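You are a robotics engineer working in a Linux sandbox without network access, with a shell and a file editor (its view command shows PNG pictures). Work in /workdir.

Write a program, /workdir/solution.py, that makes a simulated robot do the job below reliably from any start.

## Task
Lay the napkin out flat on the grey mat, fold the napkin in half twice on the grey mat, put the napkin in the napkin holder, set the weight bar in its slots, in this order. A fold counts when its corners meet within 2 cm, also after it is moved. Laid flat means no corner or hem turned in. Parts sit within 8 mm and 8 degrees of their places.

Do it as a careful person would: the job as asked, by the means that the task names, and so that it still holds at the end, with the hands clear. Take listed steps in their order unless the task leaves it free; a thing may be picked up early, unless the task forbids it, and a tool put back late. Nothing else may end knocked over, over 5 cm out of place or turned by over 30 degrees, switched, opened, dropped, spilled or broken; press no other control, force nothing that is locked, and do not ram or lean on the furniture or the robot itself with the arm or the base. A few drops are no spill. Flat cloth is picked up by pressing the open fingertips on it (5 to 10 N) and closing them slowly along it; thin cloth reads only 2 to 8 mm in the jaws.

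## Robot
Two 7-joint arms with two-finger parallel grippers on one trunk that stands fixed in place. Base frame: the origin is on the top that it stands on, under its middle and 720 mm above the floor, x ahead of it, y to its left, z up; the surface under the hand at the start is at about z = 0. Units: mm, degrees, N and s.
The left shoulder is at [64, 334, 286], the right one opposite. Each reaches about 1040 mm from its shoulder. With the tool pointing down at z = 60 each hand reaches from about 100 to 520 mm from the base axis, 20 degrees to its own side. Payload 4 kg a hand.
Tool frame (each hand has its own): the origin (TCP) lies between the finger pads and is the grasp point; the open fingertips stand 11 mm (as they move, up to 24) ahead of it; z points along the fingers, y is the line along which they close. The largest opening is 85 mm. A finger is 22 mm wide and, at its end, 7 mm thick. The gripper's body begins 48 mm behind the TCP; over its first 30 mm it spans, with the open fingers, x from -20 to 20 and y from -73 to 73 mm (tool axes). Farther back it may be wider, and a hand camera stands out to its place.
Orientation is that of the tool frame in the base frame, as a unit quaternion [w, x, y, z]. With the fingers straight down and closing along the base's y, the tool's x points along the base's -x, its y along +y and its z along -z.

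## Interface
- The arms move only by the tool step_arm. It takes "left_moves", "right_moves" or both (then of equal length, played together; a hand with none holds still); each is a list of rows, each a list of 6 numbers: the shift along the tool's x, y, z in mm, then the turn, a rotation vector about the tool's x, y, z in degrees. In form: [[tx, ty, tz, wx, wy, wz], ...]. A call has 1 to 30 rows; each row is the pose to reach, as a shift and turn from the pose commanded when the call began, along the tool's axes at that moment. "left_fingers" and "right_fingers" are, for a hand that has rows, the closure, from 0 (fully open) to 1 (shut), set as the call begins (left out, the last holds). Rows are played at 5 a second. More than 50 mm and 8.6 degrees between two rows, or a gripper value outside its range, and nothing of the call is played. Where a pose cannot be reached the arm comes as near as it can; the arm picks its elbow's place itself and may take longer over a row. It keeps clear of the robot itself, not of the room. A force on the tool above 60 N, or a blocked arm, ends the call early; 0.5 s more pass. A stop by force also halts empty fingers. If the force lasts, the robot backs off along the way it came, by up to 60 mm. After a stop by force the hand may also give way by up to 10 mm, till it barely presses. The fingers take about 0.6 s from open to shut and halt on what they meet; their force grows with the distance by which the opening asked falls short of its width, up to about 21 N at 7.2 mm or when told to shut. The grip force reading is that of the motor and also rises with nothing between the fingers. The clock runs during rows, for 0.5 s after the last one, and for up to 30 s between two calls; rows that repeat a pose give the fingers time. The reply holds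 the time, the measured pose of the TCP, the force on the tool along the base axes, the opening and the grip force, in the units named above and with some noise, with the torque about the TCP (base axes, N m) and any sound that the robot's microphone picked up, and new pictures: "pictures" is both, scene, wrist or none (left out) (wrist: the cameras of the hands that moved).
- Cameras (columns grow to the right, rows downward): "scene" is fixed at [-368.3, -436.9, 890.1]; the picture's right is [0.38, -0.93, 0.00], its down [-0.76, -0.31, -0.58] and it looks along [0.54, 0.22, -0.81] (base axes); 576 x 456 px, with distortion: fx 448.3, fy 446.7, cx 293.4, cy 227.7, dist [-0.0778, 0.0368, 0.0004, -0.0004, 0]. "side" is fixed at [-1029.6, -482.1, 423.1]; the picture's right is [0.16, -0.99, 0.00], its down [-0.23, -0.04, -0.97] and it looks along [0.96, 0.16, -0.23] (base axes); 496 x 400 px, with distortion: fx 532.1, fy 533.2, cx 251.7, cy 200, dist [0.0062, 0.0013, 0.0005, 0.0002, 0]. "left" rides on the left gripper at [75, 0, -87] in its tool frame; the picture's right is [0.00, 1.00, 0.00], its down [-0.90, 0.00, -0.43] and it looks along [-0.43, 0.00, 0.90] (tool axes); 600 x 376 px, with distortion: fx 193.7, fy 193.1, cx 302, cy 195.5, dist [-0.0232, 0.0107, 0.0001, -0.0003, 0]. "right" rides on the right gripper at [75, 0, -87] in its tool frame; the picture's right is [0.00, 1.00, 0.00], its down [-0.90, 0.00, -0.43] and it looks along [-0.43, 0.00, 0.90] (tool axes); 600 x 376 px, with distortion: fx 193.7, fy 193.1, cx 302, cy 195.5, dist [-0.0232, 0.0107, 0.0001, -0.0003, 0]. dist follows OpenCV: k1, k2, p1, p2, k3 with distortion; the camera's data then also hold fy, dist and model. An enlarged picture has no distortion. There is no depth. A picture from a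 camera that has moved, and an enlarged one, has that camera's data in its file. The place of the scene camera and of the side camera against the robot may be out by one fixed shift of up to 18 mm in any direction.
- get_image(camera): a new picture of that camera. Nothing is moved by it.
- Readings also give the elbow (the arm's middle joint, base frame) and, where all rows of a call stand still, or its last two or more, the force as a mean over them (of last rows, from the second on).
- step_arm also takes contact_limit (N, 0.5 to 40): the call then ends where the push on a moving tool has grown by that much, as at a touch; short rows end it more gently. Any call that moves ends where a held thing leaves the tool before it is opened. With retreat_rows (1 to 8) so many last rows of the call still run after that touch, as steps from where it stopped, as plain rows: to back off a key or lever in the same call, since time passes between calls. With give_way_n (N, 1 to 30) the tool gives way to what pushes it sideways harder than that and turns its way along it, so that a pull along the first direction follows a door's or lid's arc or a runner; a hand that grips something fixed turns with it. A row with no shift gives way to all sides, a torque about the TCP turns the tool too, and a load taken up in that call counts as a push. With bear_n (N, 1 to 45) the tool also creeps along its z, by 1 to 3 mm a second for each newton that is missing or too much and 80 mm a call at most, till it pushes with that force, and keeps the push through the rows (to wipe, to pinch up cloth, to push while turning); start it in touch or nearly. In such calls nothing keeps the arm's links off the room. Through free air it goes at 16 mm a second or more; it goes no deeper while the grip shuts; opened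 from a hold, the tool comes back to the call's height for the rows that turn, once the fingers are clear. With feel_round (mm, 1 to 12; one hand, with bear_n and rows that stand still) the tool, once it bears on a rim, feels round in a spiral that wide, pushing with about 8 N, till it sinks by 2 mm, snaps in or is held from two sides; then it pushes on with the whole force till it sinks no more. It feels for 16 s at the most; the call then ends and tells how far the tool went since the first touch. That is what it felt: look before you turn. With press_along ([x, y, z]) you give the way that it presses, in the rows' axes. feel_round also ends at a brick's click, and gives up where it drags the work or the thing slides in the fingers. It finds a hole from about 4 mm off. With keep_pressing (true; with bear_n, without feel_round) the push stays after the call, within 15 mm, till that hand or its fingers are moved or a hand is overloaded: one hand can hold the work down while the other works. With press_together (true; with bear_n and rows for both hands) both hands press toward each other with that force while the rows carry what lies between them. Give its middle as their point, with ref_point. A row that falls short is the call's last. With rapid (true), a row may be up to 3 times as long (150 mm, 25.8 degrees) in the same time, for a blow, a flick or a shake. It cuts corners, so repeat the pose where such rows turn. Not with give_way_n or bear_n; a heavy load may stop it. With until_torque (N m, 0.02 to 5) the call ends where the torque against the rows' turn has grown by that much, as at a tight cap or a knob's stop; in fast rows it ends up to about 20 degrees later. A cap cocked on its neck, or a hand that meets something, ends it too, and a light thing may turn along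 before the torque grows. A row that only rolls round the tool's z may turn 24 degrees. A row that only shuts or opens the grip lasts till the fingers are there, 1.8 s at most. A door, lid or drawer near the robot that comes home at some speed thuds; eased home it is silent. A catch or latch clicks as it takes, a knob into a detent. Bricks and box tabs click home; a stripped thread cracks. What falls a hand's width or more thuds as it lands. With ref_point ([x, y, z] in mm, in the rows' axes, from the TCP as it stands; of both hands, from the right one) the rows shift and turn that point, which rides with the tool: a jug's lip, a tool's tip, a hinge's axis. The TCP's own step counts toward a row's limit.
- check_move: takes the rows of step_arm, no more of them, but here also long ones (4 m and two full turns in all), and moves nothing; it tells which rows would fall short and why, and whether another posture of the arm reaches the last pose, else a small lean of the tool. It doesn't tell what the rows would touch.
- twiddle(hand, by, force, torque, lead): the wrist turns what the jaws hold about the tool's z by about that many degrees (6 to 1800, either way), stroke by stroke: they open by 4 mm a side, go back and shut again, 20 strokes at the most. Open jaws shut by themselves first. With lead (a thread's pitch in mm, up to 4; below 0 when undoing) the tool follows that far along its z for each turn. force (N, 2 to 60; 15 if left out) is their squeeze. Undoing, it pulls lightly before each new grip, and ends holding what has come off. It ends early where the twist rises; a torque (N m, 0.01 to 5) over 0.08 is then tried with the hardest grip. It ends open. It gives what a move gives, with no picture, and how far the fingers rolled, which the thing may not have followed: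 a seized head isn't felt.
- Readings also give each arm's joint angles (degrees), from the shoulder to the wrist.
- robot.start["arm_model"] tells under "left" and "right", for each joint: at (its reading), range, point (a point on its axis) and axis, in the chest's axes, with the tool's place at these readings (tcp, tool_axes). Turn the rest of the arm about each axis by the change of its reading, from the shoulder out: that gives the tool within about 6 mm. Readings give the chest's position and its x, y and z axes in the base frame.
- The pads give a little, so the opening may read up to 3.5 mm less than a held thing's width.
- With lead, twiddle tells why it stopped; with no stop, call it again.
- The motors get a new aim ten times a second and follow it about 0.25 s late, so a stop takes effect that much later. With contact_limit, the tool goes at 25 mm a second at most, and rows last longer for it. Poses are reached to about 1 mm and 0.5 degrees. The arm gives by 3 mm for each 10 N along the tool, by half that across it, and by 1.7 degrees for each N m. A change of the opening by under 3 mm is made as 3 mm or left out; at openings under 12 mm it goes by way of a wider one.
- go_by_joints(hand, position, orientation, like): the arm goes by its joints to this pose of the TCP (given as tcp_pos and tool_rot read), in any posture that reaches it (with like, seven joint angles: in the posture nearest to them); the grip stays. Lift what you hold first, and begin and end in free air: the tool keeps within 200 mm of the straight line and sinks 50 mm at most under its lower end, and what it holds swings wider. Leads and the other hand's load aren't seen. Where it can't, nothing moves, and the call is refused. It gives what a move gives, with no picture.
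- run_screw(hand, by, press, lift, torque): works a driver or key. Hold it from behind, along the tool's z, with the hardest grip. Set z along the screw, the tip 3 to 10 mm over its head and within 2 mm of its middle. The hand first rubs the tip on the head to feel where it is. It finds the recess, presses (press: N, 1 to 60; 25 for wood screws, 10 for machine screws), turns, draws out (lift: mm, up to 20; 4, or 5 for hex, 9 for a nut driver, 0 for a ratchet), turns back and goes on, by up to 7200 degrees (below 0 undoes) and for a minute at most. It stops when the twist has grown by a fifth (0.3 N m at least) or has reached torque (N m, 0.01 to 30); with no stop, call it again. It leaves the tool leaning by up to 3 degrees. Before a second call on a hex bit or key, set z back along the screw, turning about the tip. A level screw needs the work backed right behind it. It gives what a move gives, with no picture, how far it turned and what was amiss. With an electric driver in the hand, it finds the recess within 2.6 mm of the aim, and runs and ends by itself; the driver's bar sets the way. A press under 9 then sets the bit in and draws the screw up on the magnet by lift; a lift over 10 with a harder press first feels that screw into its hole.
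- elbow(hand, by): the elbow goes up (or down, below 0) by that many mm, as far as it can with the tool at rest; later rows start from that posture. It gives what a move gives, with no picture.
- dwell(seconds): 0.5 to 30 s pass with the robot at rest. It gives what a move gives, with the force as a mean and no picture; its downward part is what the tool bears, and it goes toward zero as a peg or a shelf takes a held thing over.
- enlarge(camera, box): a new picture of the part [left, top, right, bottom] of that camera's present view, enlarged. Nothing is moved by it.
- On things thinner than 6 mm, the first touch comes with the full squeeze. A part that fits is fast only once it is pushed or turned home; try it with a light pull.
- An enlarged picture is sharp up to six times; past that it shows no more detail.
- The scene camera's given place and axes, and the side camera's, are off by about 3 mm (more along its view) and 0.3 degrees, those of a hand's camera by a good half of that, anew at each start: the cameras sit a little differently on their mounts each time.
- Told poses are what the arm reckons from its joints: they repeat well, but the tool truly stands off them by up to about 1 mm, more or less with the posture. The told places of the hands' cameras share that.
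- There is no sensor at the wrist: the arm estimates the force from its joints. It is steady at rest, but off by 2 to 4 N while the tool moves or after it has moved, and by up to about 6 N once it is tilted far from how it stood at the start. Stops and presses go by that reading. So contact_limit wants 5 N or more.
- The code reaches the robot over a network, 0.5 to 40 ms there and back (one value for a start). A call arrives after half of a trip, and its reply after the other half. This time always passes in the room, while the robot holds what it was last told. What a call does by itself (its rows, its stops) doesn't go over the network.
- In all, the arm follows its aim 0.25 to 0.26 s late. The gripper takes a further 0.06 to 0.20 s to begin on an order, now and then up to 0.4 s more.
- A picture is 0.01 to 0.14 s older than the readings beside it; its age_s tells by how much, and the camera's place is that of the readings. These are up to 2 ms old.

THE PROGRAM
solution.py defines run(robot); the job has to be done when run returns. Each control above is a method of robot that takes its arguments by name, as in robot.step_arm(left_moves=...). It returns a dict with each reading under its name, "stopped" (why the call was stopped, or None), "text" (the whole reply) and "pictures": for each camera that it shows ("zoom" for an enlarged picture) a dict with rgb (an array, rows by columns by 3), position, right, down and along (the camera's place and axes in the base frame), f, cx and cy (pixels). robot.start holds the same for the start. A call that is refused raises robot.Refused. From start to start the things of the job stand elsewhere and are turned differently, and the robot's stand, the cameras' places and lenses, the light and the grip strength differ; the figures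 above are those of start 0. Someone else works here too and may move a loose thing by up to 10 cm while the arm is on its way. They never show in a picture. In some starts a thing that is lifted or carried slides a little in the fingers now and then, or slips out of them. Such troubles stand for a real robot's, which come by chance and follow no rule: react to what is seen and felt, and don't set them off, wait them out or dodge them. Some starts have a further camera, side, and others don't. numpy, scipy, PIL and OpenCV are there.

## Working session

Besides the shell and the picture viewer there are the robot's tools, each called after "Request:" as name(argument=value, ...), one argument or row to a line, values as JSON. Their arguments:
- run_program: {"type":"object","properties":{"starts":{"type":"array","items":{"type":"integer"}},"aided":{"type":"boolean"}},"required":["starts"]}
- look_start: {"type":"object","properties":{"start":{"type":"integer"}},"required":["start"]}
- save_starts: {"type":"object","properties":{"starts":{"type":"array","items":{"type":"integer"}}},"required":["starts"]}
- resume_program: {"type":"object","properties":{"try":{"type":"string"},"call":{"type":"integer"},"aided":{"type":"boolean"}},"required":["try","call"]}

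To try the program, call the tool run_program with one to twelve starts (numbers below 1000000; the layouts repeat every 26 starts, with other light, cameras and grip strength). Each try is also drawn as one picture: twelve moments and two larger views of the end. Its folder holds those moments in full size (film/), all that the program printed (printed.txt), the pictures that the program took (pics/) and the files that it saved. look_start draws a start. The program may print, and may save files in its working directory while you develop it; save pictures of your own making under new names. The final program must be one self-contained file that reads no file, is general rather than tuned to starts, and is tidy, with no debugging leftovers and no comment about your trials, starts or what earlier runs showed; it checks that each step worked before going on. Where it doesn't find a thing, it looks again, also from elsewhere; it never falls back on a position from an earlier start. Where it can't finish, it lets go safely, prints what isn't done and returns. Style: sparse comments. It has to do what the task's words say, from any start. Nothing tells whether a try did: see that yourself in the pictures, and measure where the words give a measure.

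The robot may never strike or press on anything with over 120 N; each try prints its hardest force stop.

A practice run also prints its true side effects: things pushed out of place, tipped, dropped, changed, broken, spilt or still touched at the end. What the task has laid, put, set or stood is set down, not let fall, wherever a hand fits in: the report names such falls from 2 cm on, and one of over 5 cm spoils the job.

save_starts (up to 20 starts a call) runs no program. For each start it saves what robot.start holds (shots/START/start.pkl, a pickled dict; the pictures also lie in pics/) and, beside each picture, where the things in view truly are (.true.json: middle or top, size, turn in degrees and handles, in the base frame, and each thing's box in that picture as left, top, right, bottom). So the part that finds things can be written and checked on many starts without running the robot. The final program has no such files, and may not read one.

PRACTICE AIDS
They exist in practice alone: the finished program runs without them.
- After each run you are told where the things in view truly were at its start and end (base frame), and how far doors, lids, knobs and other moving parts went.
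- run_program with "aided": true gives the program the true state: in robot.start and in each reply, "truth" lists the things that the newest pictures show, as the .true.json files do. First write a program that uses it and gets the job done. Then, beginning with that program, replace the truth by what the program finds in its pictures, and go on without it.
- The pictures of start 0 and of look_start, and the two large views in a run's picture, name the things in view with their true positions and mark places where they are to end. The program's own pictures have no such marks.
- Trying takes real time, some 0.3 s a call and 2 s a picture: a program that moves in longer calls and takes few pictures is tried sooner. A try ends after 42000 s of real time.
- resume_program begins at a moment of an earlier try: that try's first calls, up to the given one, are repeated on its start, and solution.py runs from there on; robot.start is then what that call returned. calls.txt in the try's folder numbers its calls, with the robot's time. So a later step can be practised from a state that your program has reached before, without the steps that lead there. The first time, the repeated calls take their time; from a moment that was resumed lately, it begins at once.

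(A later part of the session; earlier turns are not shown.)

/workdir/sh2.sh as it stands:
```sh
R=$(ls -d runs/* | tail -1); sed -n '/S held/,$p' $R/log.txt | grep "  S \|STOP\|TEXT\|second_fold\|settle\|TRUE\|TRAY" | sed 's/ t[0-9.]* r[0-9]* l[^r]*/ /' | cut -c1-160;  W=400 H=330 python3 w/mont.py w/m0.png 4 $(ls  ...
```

View /workdir/runs/225_start233/film.png

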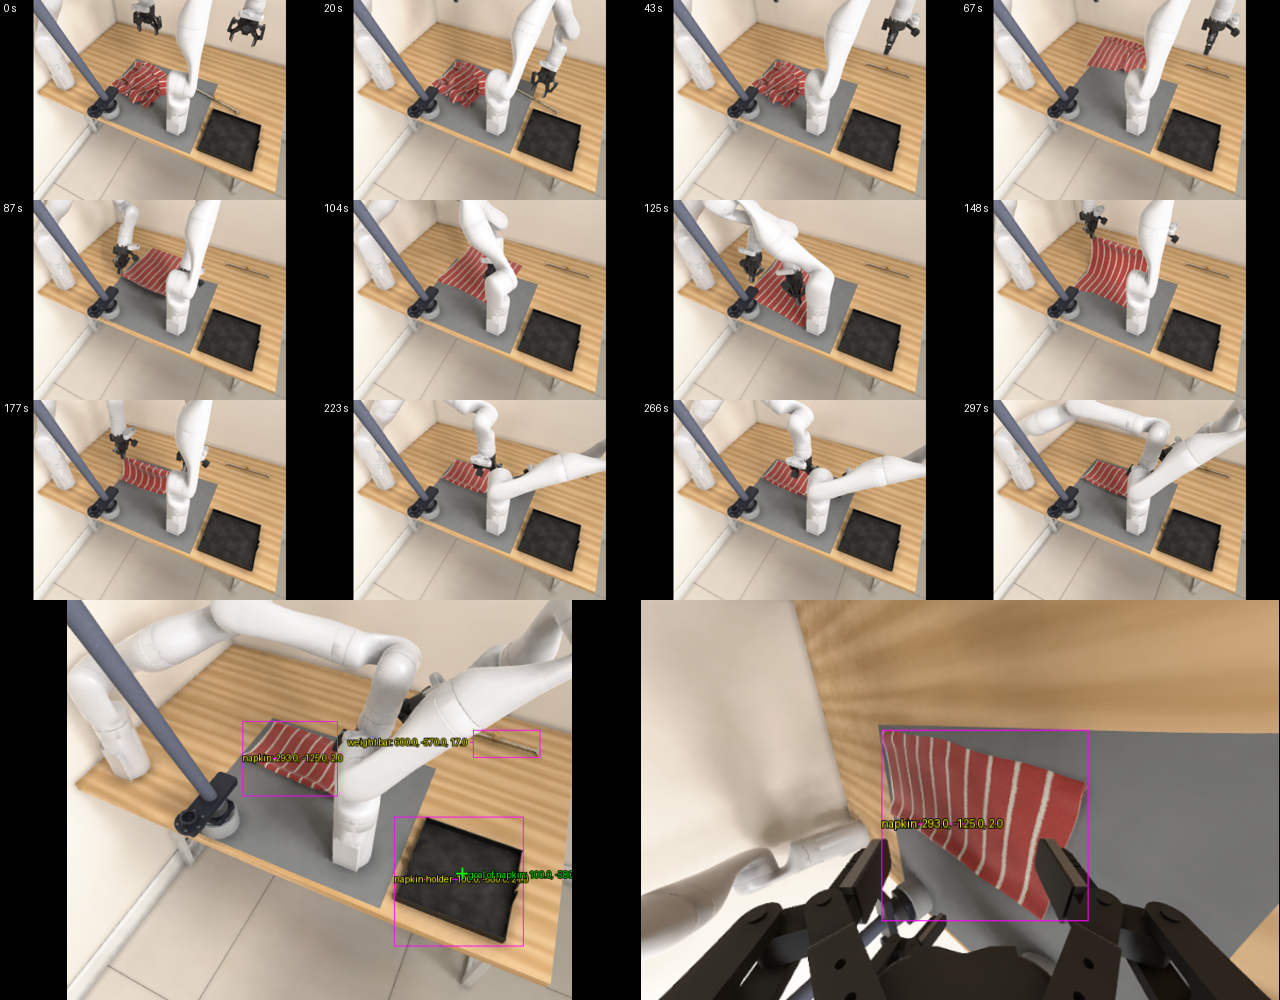

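```bash
cd /workdir && grep -v "LOCATE\|^      J\|EDGE\|  P " runs/226_start233/log.txt | sed 's/ r[0-9]* l/ l/; s/ F\[[-0-9,]*\]//g; s/ | \[\[.*//' | cut -c1-230 | head -78; grep -A1 "^take_short_" runs/226_start233/log.txt | grep " J" | sed -n '9,15p'
```

```text
init:1           t199.6 l[380,-9,396] w85.2 r[419,-520,250] w84.8 E[146,267,693][155,-390,691]
clear_hands:1    t200.4 l[380,-9,396] w85.2 r[419,-520,250] w84.8 E[146,267,693][155,-390,691]
swing right [-29.5, 15.5, -2.0, 94.5, 0.7, 70.1, -62.5] 201.1
swing left [39.0, 14.6, -1.5, 70.1, -8.5, 87.5, 49.2] 201.9
   SEEN area 0.506 no dep -7.0 corners [[212, 67], [230, -311], [413, -286], [398, 80]] len [378.0, 185.0, 366.0, 186.0] sides [385.0, 180.0, 386.0, 188.0] square [[213, 70], [231, -314], [410, -299], [400, 86]]
   TRUE folds 1 open 0.52 top 16.0 mid [314.0, -112.0, 2.0] d03 10 d12 17 spread 382.0 [[395,76,2],[403,-298,6],[416,-289,1],[401,84,1]]
take_short_:7    t203.9 l[329,-101,120] w70.4 r[421,-399,150] w70.0 E[203,130,627][181,-384,685]
take_short_:9    t206.4 l[233,-244,75] w64.3 r[308,-361,59] w64.0 E[166,26,556][128,-664,533]
pinch_fold:2     t207.4 l[237,-265,36] w31.2 r[308,-361,59] w64.0 E[172,2,524][129,-663,533]
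press:2          t208.3 l[236,-264,3] w31.2 r[308,-361,59] w64.0 E[158,-10,513][129,-664,533]
press:2          t209.2 l[236,-264,0] w31.6 r[308,-361,59] w64.0 E[160,-11,511][129,-663,533]
pinch:1          t210.3 l[236,-265,0] w1.6 r[308,-361,59] w64.0 E[157,-12,511][129,-664,533]
take_short_:6    t212.1 l[240,-262,51] w1.6 r[308,-361,59] w64.0 E[189,63,585][129,-664,533]
take_short_:3    t213.3 l[240,-262,50] w1.6 r[262,-312,32] w64.0 E[188,63,584][133,-675,515]
take_short_:3    t214.5 l[240,-258,47] w1.6 r[262,-269,34] w65.6 E[189,62,583][162,-671,510]
take_short_:3    t215.6 l[239,-266,31] w1.6 r[293,-266,23] w44.4 E[182,33,558][192,-669,498]
take_short_:2    t216.5 l[230,-266,13] w1.6 r[294,-272,18] w24.4 E[170,-7,513][190,-672,494]
take_short_:1    t217.8 l[230,-266,13] w1.6 r[293,-281,10] w2.0 E[170,-6,514][186,-678,486]
take_short_:1    t218.9 l[230,-266,13] w39.6 r[293,-281,10] w2.0 E[170,-6,514][186,-678,486]
take_short_:14   t222.3 l[225,-212,125] w63.6 r[293,-281,10] w2.0 E[181,69,593][186,-678,486]
take_short_:8    t224.4 l[224,-212,124] w63.6 r[294,-246,58] w2.0 E[181,68,592][285,-295,640]
take_short_:4    t226.2 l[222,-241,87] w63.6 r[293,-246,58] w2.0 E[146,31,569][285,-294,640]
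    TEXT left hand out of reach, approached as far as the arm can: row 3 (row 3: the arm would meet the other arm; short by 9.0 mm and 0.0 degrees)
   LETGO an arm could not reach its place
rise:1           t228.3 l[222,-241,88] w63.6 r[293,-246,31] w2.0 E[146,31,569][315,-306,620]
let_go:1         t229.4 l[222,-241,88] w63.6 r[293,-246,31] w50.4 E[146,31,569][315,-307,620]
clear_hands:3    t230.5 l[222,-241,130] w85.2 r[294,-246,130] w85.2 E[144,45,584][235,-326,669]
clear_hands:5    t232.2 l[222,-241,130] w85.2 r[345,-447,189] w85.2 E[144,45,584][203,-393,677]
swing right [-28.7, 15.5, -0.8, 94.4, 0.2, 70.2, -62.1] 236.2
clear_hands:1    t236.9 l[222,-241,130] w85.2 r[420,-520,250] w85.2 E[144,45,584][156,-389,691]
swing right [-28.7, 15.5, -0.8, 94.4, 0.3, 70.2, -62.1] 237.6
swing left [37.9, 14.6, -2.8, 70.1, -8.4, 87.5, 49.3] 240.6
   SEEN area 0.507 no dep -6.2 corners [[212, 66], [206, -310], [386, -300], [401, 64]] len [375.0, 180.0, 365.0, 189.0] sides [378.0, 179.0, 388.0, 189.0] square [[212, 69], [203, -309], [383, -310], [401, 77]]
   TRUE folds 1 open 0.51 top 16.0 mid [304.0, -118.0, 2.0] d03 9 d12 9 spread 383.6 [[395,68,2],[379,-309,3],[387,-305,2],[401,74,1]]
take_short_:7    t243.4 l[332,-101,121] w70.4 r[421,-400,149] w70.4 E[203,128,626][180,-382,686]
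take_short_:9    t245.7 l[212,-239,74] w64.3 r[276,-360,60] w64.3 E[156,28,563][83,-669,535]
pinch_fold:2     t246.7 l[211,-259,34] w31.2 r[277,-360,60] w64.3 E[159,4,533][85,-668,536]
press:2          t247.6 l[213,-259,3] w31.2 r[277,-360,60] w64.3 E[147,-8,520][84,-668,536]
press:2          t248.5 l[213,-259,-1] w31.2 r[277,-360,60] w64.3 E[148,-10,518][84,-668,536]
press:2          t249.4 l[213,-259,-1] w31.6 r[277,-360,60] w64.3 E[149,-10,518][84,-668,536]
pinch:1          t250.6 l[214,-261,0] w1.6 r[277,-360,60] w64.3 E[148,-10,518][84,-668,536]
take_short_:5    t252.2 l[215,-257,49] w1.6 r[277,-360,60] w64.3 E[185,65,588][85,-668,536]
take_short_:3    t253.3 l[214,-257,50] w1.6 r[235,-309,32] w64.3 E[184,65,588][91,-684,511]
take_short_:3    t254.4 l[213,-254,46] w1.6 r[237,-265,34] w66.0 E[185,64,587][131,-682,505]
take_short_:3    t256.3 l[212,-263,31] w1.6 r[269,-265,22] w44.0 E[169,33,563][162,-682,493]
take_short_:2    t257.2 l[208,-259,12] w1.6 r[269,-272,18] w24.0 E[161,-3,522][155,-688,486]
take_short_:1    t258.5 l[208,-259,12] w1.6 r[268,-280,9] w2.0 E[161,-3,523][156,-689,483]
take_short_:1    t259.6 l[208,-259,12] w39.6 r[268,-280,9] w2.0 E[161,-3,523][156,-689,483]
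take_short_:14   t262.9 l[204,-205,125] w64.8 r[268,-280,9] w2.0 E[173,75,601][155,-689,483]
take_short_:8    t265.2 l[204,-205,125] w64.8 r[271,-246,60] w2.0 E[173,75,601][274,-303,647]
take_short_:4    t266.5 l[221,-247,73] w64.8 r[271,-246,60] w2.0 E[186,30,552][274,-303,647]
take_short_:1    t267.9 l[221,-247,73] w2.0 r[270,-246,60] w2.0 E[186,30,553][274,-303,647]
take_short_:8    t270.0 l[208,-272,24] w2.0 r[268,-278,13] w2.0 E[188,-34,454][166,-679,496]
    TEXT left hand out of reach, approached as far as the arm can: row 8 (row 8: the arm would meet the robot's body; short by 10.0 mm and 2.0 degrees)
take_short_:1    t271.2 l[210,-272,26] w2.0 r[269,-277,13] w14.0 E[193,-31,457][153,-689,485]
  S corner seen [ 363.6 -316.3] true [[359,-317,1],[363,-315,1]]
take_short_:8    t273.5 l[211,-272,26] w2.0 r[354,-280,13] w14.0 E[193,-31,457][213,-666,488]
take_short_:1    t274.8 l[210,-272,27] w2.0 r[353,-284,9] w2.0 E[193,-31,457][209,-672,481]
second_fold:10   t275.6 l[211,-272,27] w2.0 r[352,-282,24] w2.0 E[193,-32,454][213,-646,518]
    TEXT left hand out of reach, approached as far as the arm can: row 1 (row 1: the arm would meet the robot's body; short by 5.0 mm and 1.0 degrees)
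   LETGO an arm could not reach its place
rise:1           t276.4 l[211,-272,31] w2.0 r[353,-282,31] w2.0 E[192,-31,456][210,-643,524]
let_go:1         t277.9 l[211,-272,32] w50.4 r[353,-282,30] w50.4 E[192,-31,457][210,-644,523]
clear_hands:3    t279.0 l[211,-272,84] w85.2 r[353,-283,97] w85.2 E[187,-23,476][167,-614,578]
    TEXT left hand out of reach, approached as far as the arm can: row 2 (row 2: the arm would meet the other arm; short by 12.0 mm and 0.0 degrees)
clear_hands:2    t279.7 l[211,-272,84] w85.2 r[353,-283,113] w85.2 E[187,-23,476][157,-605,590]
    TEXT left hand out of reach, approached as far as the arm can: row 1 (row 1: the arm would meet the other arm; short by 23.0 mm and 0.0 degrees)
   LETGO an arm could not reach its place
clear_hands:2    t280.5 l[211,-272,84] w85.2 r[353,-283,122] w85.2 E[187,-23,476][151,-599,596]
    TEXT left hand out of reach, approached as far as the arm can: row 1 (row 1: the arm would meet the other arm; short by 23.0 mm and 0.0 degrees)
clear_hands:2    t281.2 l[211,-272,84] w85.2 r[353,-283,126] w85.2 E[187,-23,476][149,-597,599]
    TEXT left hand out of reach, approached as far as the arm can: row 1 (row 1: the arm would meet the other arm; short by 23.0 mm and 0.0 degrees)
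   LETGO an arm could not reach its place
clear_hands:2    t282.0 l[211,-272,84] w85.2 r[353,-282,128] w85.2 E[187,-23,476][148,-596,600]
    TEXT left hand out of reach, approached as far as the arm can: row 1 (row 1: the arm would meet the other arm; short by 23.0 mm and 0.0 degrees)
clear_hands:2    t282.7 l[211,-272,84] w85.2 r[353,-283,129] w85.2 E[187,-23,476][147,-596,600]
    TEXT left hand out of reach, approached as far as the arm can: row 1 (row 1: the arm would meet the other arm; short by 23.0 mm and 0.0 degrees)
   LETGO an arm could not reach its place
      J [73, 57, -3, 65, 3, 58, 12] [-69, 62, -41, 131, 0, 28, 37]
      J [66, 44, -21, 76, 24, 64, 86] [-69, 62, -41, 131, 0, 28, 37]
      J [66, 44, -21, 76, 24, 64, 85] [10, 33, -13, 119, 8, 51, -27]
      J [75, 48, -7, 72, 15, 61, 91] [10, 33, -13, 119, 8, 51, -28]
      J [56, 36, -3, 87, 2, 57, 31] [-21, 18, -12, 112, 5, 50, -39]
      J [73, 49, -3, 71, 3, 60, 15] [-85, 54, -46, 126, 3, 45, 38]
      J [66, 44, -9, 92, 0, 28, 20] [-85, 54, -46, 126, 2, 45, 38]
```

```bash
cd /workdir && wc -l src/*.py && cat src/a_core.py && cat src/c_hands.py
```

```text
  194 src/a_core.py
  325 src/b_see.py
  110 src/c_hands.py
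  641 src/d_job.py
 1270 total
"""Lay a napkin flat, fold it twice, put it in its holder and set the weight bar on it."""
from collections import Counter
from contextlib import suppress
from itertools import combinations, product

import cv2
import numpy as np
from scipy.spatial.transform import Rotation

HANDS = ('left', 'right')
TIP = 24.0                                 # shut fingertips ahead of the TCP
WRIST = 333.0                              # wrist behind the shut fingertips
CAMERA = np.array([75.0, 0.0, -87.0])      # hand camera in the tool frame
OPENING = 85.0
BASES = {'left': np.array([60.0, 330.0]), 'right': np.array([60.0, -330.0])}
FOOT = 46.0                                # radius of the arms' feet and of the trunk's foot
HOVER = 75.0

SIDE = 375.0                               # of the napkin
ASKEW = -5.0                               # turned so, most of the open napkin fits on the mat beside the feet
BITE, INSET = 31.0, 7.5                    # cloth gathered at a corner; fingers' middle from the side hem
FIRM = 1.3                                 # least opening read with a ridge of cloth in the fingers
DOUBLE = 1.85                              # least opening read with two flat layers
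WEDGED = 5.5                               # least opening read with a ridge that stands crosswise
DEPTH = 31.0                               # of a grip on the faces of the cloth
GRIP = 16.0                                # from the corner, for the second fold
HELD = 33.0                                # cloth between the pads once they have shut
STAGGER = 9.0                              # of the first fold's layers; the second fold takes it up
AXLE = 130.0                               # behind the hand; the trailing napkin turns about it
RIM, POSTS = 20.0, 42.0                    # heights of the holder
PARK = np.array([600.0, -570.0])           # for the bar, clear of the folding and the carrying
ROOM = np.array([470.0, -570.0])           # where the bar can be turned


class Failed(Exception):
    """A step did not work."""


class Unclear(Failed):
    """A picture does not show what was looked for."""


def unit(v):
    v = np.asarray(v, float)
    return v / max(np.linalg.norm(v), 1e-9)


def heading(v):
    return float(np.degrees(np.arctan2(v[1], v[0])))


def direction(degrees):
    return np.array([np.cos(np.radians(degrees)), np.sin(np.radians(degrees))])


def left_of(v):
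    return np.array([-v[1], v[0]])


def wrap(degrees, low, period=180.0):
    return (degrees - low) % period + low


def at(p, z):
    return np.array([p[0], p[1], z], float)


def each(value, hand):
    return value[hand] if isinstance(value, dict) else value


def tool(yaw, toward=180.0, lean=0.0):
    """Fingers down, closing along the heading yaw + 90, their tips swung to the heading `toward`."""
    axis = at(-left_of(direction(toward)), 0)
    turn = Rotation.from_rotvec(axis * lean, degrees=True) * Rotation.from_euler('z', yaw, degrees=True)
    return turn.as_matrix() @ np.diag([-1.0, 1.0, -1.0])


def slanted(yaw=0.0):
    """The tool leaning so that its camera looks straight down."""
    return tool(yaw, yaw + 180, 25)


def on_knob(p, yaw, height):
    """The pose in which the hand holds the weight bar with its foot at that height."""
    R = slanted(yaw)
    return at(p, height + 24) + 9 * R[:, 2], R


def reachable(hand, p, yaw, free=False):
    """The most upright tool that reaches p; unless free, it leans only about its closing axis."""
    out = np.asarray(p[:2]) - BASES[hand]
    back = unit(out) if free else direction(yaw) * np.sign(direction(yaw) @ out)
    leans = [lean for lean in range(41) if np.linalg.norm(out + back * WRIST * np.sin(np.radians(lean))) > 268]
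    return tool(yaw, heading(-back), min(leans, default=40))


def touch_height(R, opening):
    """Height of the shut fingertips' place at which the fingers meet the table."""
    drawn_back = np.interp(opening, [0, 40, 50, 65, 85], [0, 0, 1.5, 5, 12])
    return 11 * abs(R[2, 0]) + (7 + opening / 2) * abs(R[2, 1]) + drawn_back * R[2, 2]


class Arms:
    """Moves the hands; a pose is (place of the shut fingertips, rotation matrix)."""

    def __init__(self, robot):
        self.robot = robot
        self.now = robot.start
        self.shut = dict.fromkeys(HANDS, False)

    def pose(self, hand):
        w, x, y, z = self.now[hand + '_tool_rot']
        R = Rotation.from_quat([x, y, z, w]).as_matrix()
        return np.array(self.now[hand + '_tcp_pos'], float) + TIP * R[:, 2], R

    def tip(self, hand):
        return self.pose(hand)[0]

    def width(self, hand):
        return self.now[hand + '_grip_width']

    def force(self, hand):
        return np.array(self.now[hand + '_wrist_force'], float)

    def picture(self, hand):
        return self.now['pictures'][hand]

    def step(self, rows, opening=None, **options):
        for hand, moves in rows.items():
            options[hand + '_moves'] = moves
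            if opening is not None:
                options[hand + '_fingers'] = float(1 - each(opening, hand) / OPENING)
                self.shut[hand] = each(opening, hand) == 0
        self.now = self.robot.step_arm(**options)
        stopped = self.now['stopped']
        if stopped and 'held thing' not in stopped and 'contact_limit' not in options:
            raise Failed('an arm was stopped: ' + stopped)
        return not stopped

    def stay(self, hands, rows=1, **options):
        return self.step({hand: [[0.0] * 6] * rows for hand in hands}, **options)

    def move(self, routes, pace=44.0, **options):
        """Takes each hand through its list of poses, in step with the other. False if it was stopped."""
        paths = {hand: [self.pose(hand)] for hand in routes}
        for leg in range(max(map(len, routes.values()))):
            legs, count = {}, 1
            for hand, route in routes.items():
                p0, R0 = paths[hand][-1]
                p1, R1 = route[min(leg, len(route) - 1)]
                turn = Rotation.from_matrix(R0.T @ R1).as_rotvec()
                legs[hand] = p0, p1 - p0, R0, turn
                count = max(count, np.linalg.norm(p1 - p0) / pace, np.degrees(np.linalg.norm(turn)) / 7.8)
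            count = int(np.ceil(count))
            for hand, (p0, shift, R0, turn) in legs.items():
                paths[hand] += [(p0 + shift * k / count, R0 @ Rotation.from_rotvec(turn * k / count).as_matrix())
                                for k in range(1, count + 1)]
        total = len(next(iter(paths.values())))
        for first in range(1, total, 30):
            rows = {hand: self.rows(hand, path[first:first + 30]) for hand, path in paths.items()}
            if not self.step(rows, **options):
                return False
            if any(np.linalg.norm(self.tip(hand) - path[:first + 30][-1][0]) > 18 for hand, path in paths.items()):
                raise Failed('an arm could not reach its place')
        return True

    def rows(self, hand, path):
        p0, R0 = self.pose(hand)
        return [[*map(float, R0.T @ (p - TIP * R[:, 2] - p0 + TIP * R0[:, 2])),
                 *map(float, Rotation.from_matrix(R0.T @ R).as_rotvec(degrees=True))] for p, R in path]

    def swing(self, hand, pose, like):
        """Goes to a pose by the joints, in the posture nearest to the given angles."""
        p, R = pose
        x, y, z, w = map(float, Rotation.from_matrix(R).as_quat())
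        position = list(map(float, p - TIP * R[:, 2]))
        self.now = self.robot.go_by_joints(hand=hand, position=position, orientation=[w, x, y, z], like=like)
        if self.now['stopped']:
            raise Failed('an arm was stopped: ' + self.now['stopped'])

    def raise_elbows(self):
        for hand in HANDS:
            if abs(self.now[hand + '_joint angles'][2]) > 55:
                self.now = self.robot.elbow(hand=hand, by=300)

    def shift(self, shifts, **options):
        return self.move({hand: [(self.tip(hand) + d, self.pose(hand)[1])] for hand, d in shifts.items()}, **options)


def camera_pose(place, R):
    return np.asarray(place, float) - R @ CAMERA + TIP * R[:, 2], R


class Hands(Arms):
    """What the fingers can do with cloth. Goals map a hand to (place on the table, rotation matrix)."""

    def hover(self, goals, opening=None, height=HOVER, **options):
        self.move({hand: [(at(p, height), R)] for hand, (p, R) in goals.items()}, opening=opening, pictures='wrist', **options)

    def rise(self, hands, height=HOVER, **options):
        self.move({hand: [(at(self.tip(hand), height), self.pose(hand)[1])] for hand in hands}, **options)

    def press(self, goals, opening, force=8.0, level=0.0):
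        """Sets the fingertips down; gives the height at which each hand found the cloth."""
        lowest = {hand: touch_height(R, each(opening, hand)) for hand, (_, R) in goals.items()}
        self.move({hand: [(at(p, level + z + lowest[hand]), R) for z in (25, 1.5)] for hand, (p, R) in goals.items()}, pace=25)
        for _ in range(5):
            self.stay(goals, 2, bear_n=force)
            if all(-self.force(hand) @ self.pose(hand)[1][:, 2] > force - 2.5 for hand in goals):
                break
        return {hand: self.tip(hand)[2] - lowest[hand] for hand in goals}

    def glide(self, goals, opening, floors, **options):
        self.move({hand: [(at(p, floors[hand] + touch_height(R, each(opening, hand))), R)] for hand, (p, R) in goals.items()},
                  opening=opening, **options)

    def drag(self, starts, ends, pace=20, force=8.0, level=0.0):
        """Presses shut fingers on the cloth and slides it."""
        self.hover(starts, 0)
        self.glide(ends, 0, self.press(starts, 0, force, level), pace=pace)
        self.shift({hand: -70 * self.pose(hand)[1][:, 2] for hand in ends})

    def pinch(self, goals, opening, level=0.0):
        """Pushes up a ridge of cloth in each hand."""
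        self.press(goals, opening, level=level)
        self.stay(goals, 1, bear_n=8.0, opening=0)
        self.settle(goals)

    def settle(self, hands):
        """A ridge that wedges the fingers settles when they let go and shut again."""
        for opening in (24, 32, 40):
            wedged = [hand for hand in hands if self.width(hand) > WEDGED]
            if wedged:
                self.stay(wedged, 1, opening=opening)
                self.stay(wedged, 1, opening=0)

    def gather(self, hands, aim):
        """Pinches till each hand has a firm grip. For the hands that lack one, aim gives goals and an opening."""
        for attempt in range(4):
            goals, opening = aim(hands, attempt)
            self.pinch(goals, opening)
            hands = [hand for hand in hands if self.width(hand) < FIRM]
            if not hands:
                return
            self.stay(hands, 1, opening=opening)
            self.rise(hands, 30)
        raise Failed('the fingers got no grip on the napkin')

    def holds(self, hand):
        return self.shut[hand] and self.width(hand) > 0.6

    def check_grip(self, hands):
        if not all(self.holds(hand) for hand in hands):
            raise Failed('the fingers are empty')

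    def carry(self, routes, **options):
        if not self.move(routes, **options):
            self.stay(routes)
            self.check_grip(routes)
            self.move({hand: route[-1:] for hand, route in routes.items()}, **options)
        self.check_grip(routes)

    def stretch(self, span):
        """Takes the hands apart, to a span or till the cloth between them is taut. Gives the span reached."""
        def apart(by, **options):
            return self.shift({'left': (0, by / 2, 0), 'right': (0, -by / 2, 0)}, **options)
        slack = span - (self.tip('left') - self.tip('right'))[1]
        if slack > 3 and not apart(slack, pace=2.5, contact_limit=8.0):
            apart(-9)
            span = (self.tip('left') - self.tip('right'))[1]
        self.check_grip(HANDS)
        return span

    def plan(self, hand, middle, level=1.5, reach=110):
        """The surroundings of a point in the hand's newest picture."""
        return Plan(self.picture(hand), middle - reach, middle + reach, level, 0.75, fingers=True)

    def corner(self, hand, guess, outward, level=1.5):
        plan = self.plan(hand, guess, level)
        found = plan.corner(plan.cloth(), guess, unit(outward))
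        if found is None:
            raise Unclear('a corner of the napkin is not where it was expected')
        return found


class Edge:
    """The side of the napkin that the hands work on: its outward direction, and each hand's end and yaw."""

    def __init__(self, out, left, yaws):
        self.out, self.sides, self.yaws = out, {'left': left, 'right': -left}, yaws

    def place(self, hand, corner, ahead, inset=INSET):
        return corner + ahead * self.out - inset * self.sides[hand]

    def goals(self, corners, ahead, inset=INSET):
        return {hand: (self.place(hand, p, ahead, each(inset, hand)), tool(self.yaws[hand])) for hand, p in corners.items()}

    def route(self, corners, *stations):
        """Poses beside the corners; a station is (how far ahead, height, lean of the tips against that way)."""
        return {hand: [(at(self.place(hand, p, each(ahead, hand)), z), tool(self.yaws[hand], heading(-self.out), lean))
                       for ahead, z, lean in stations] for hand, p in corners.items()}
```

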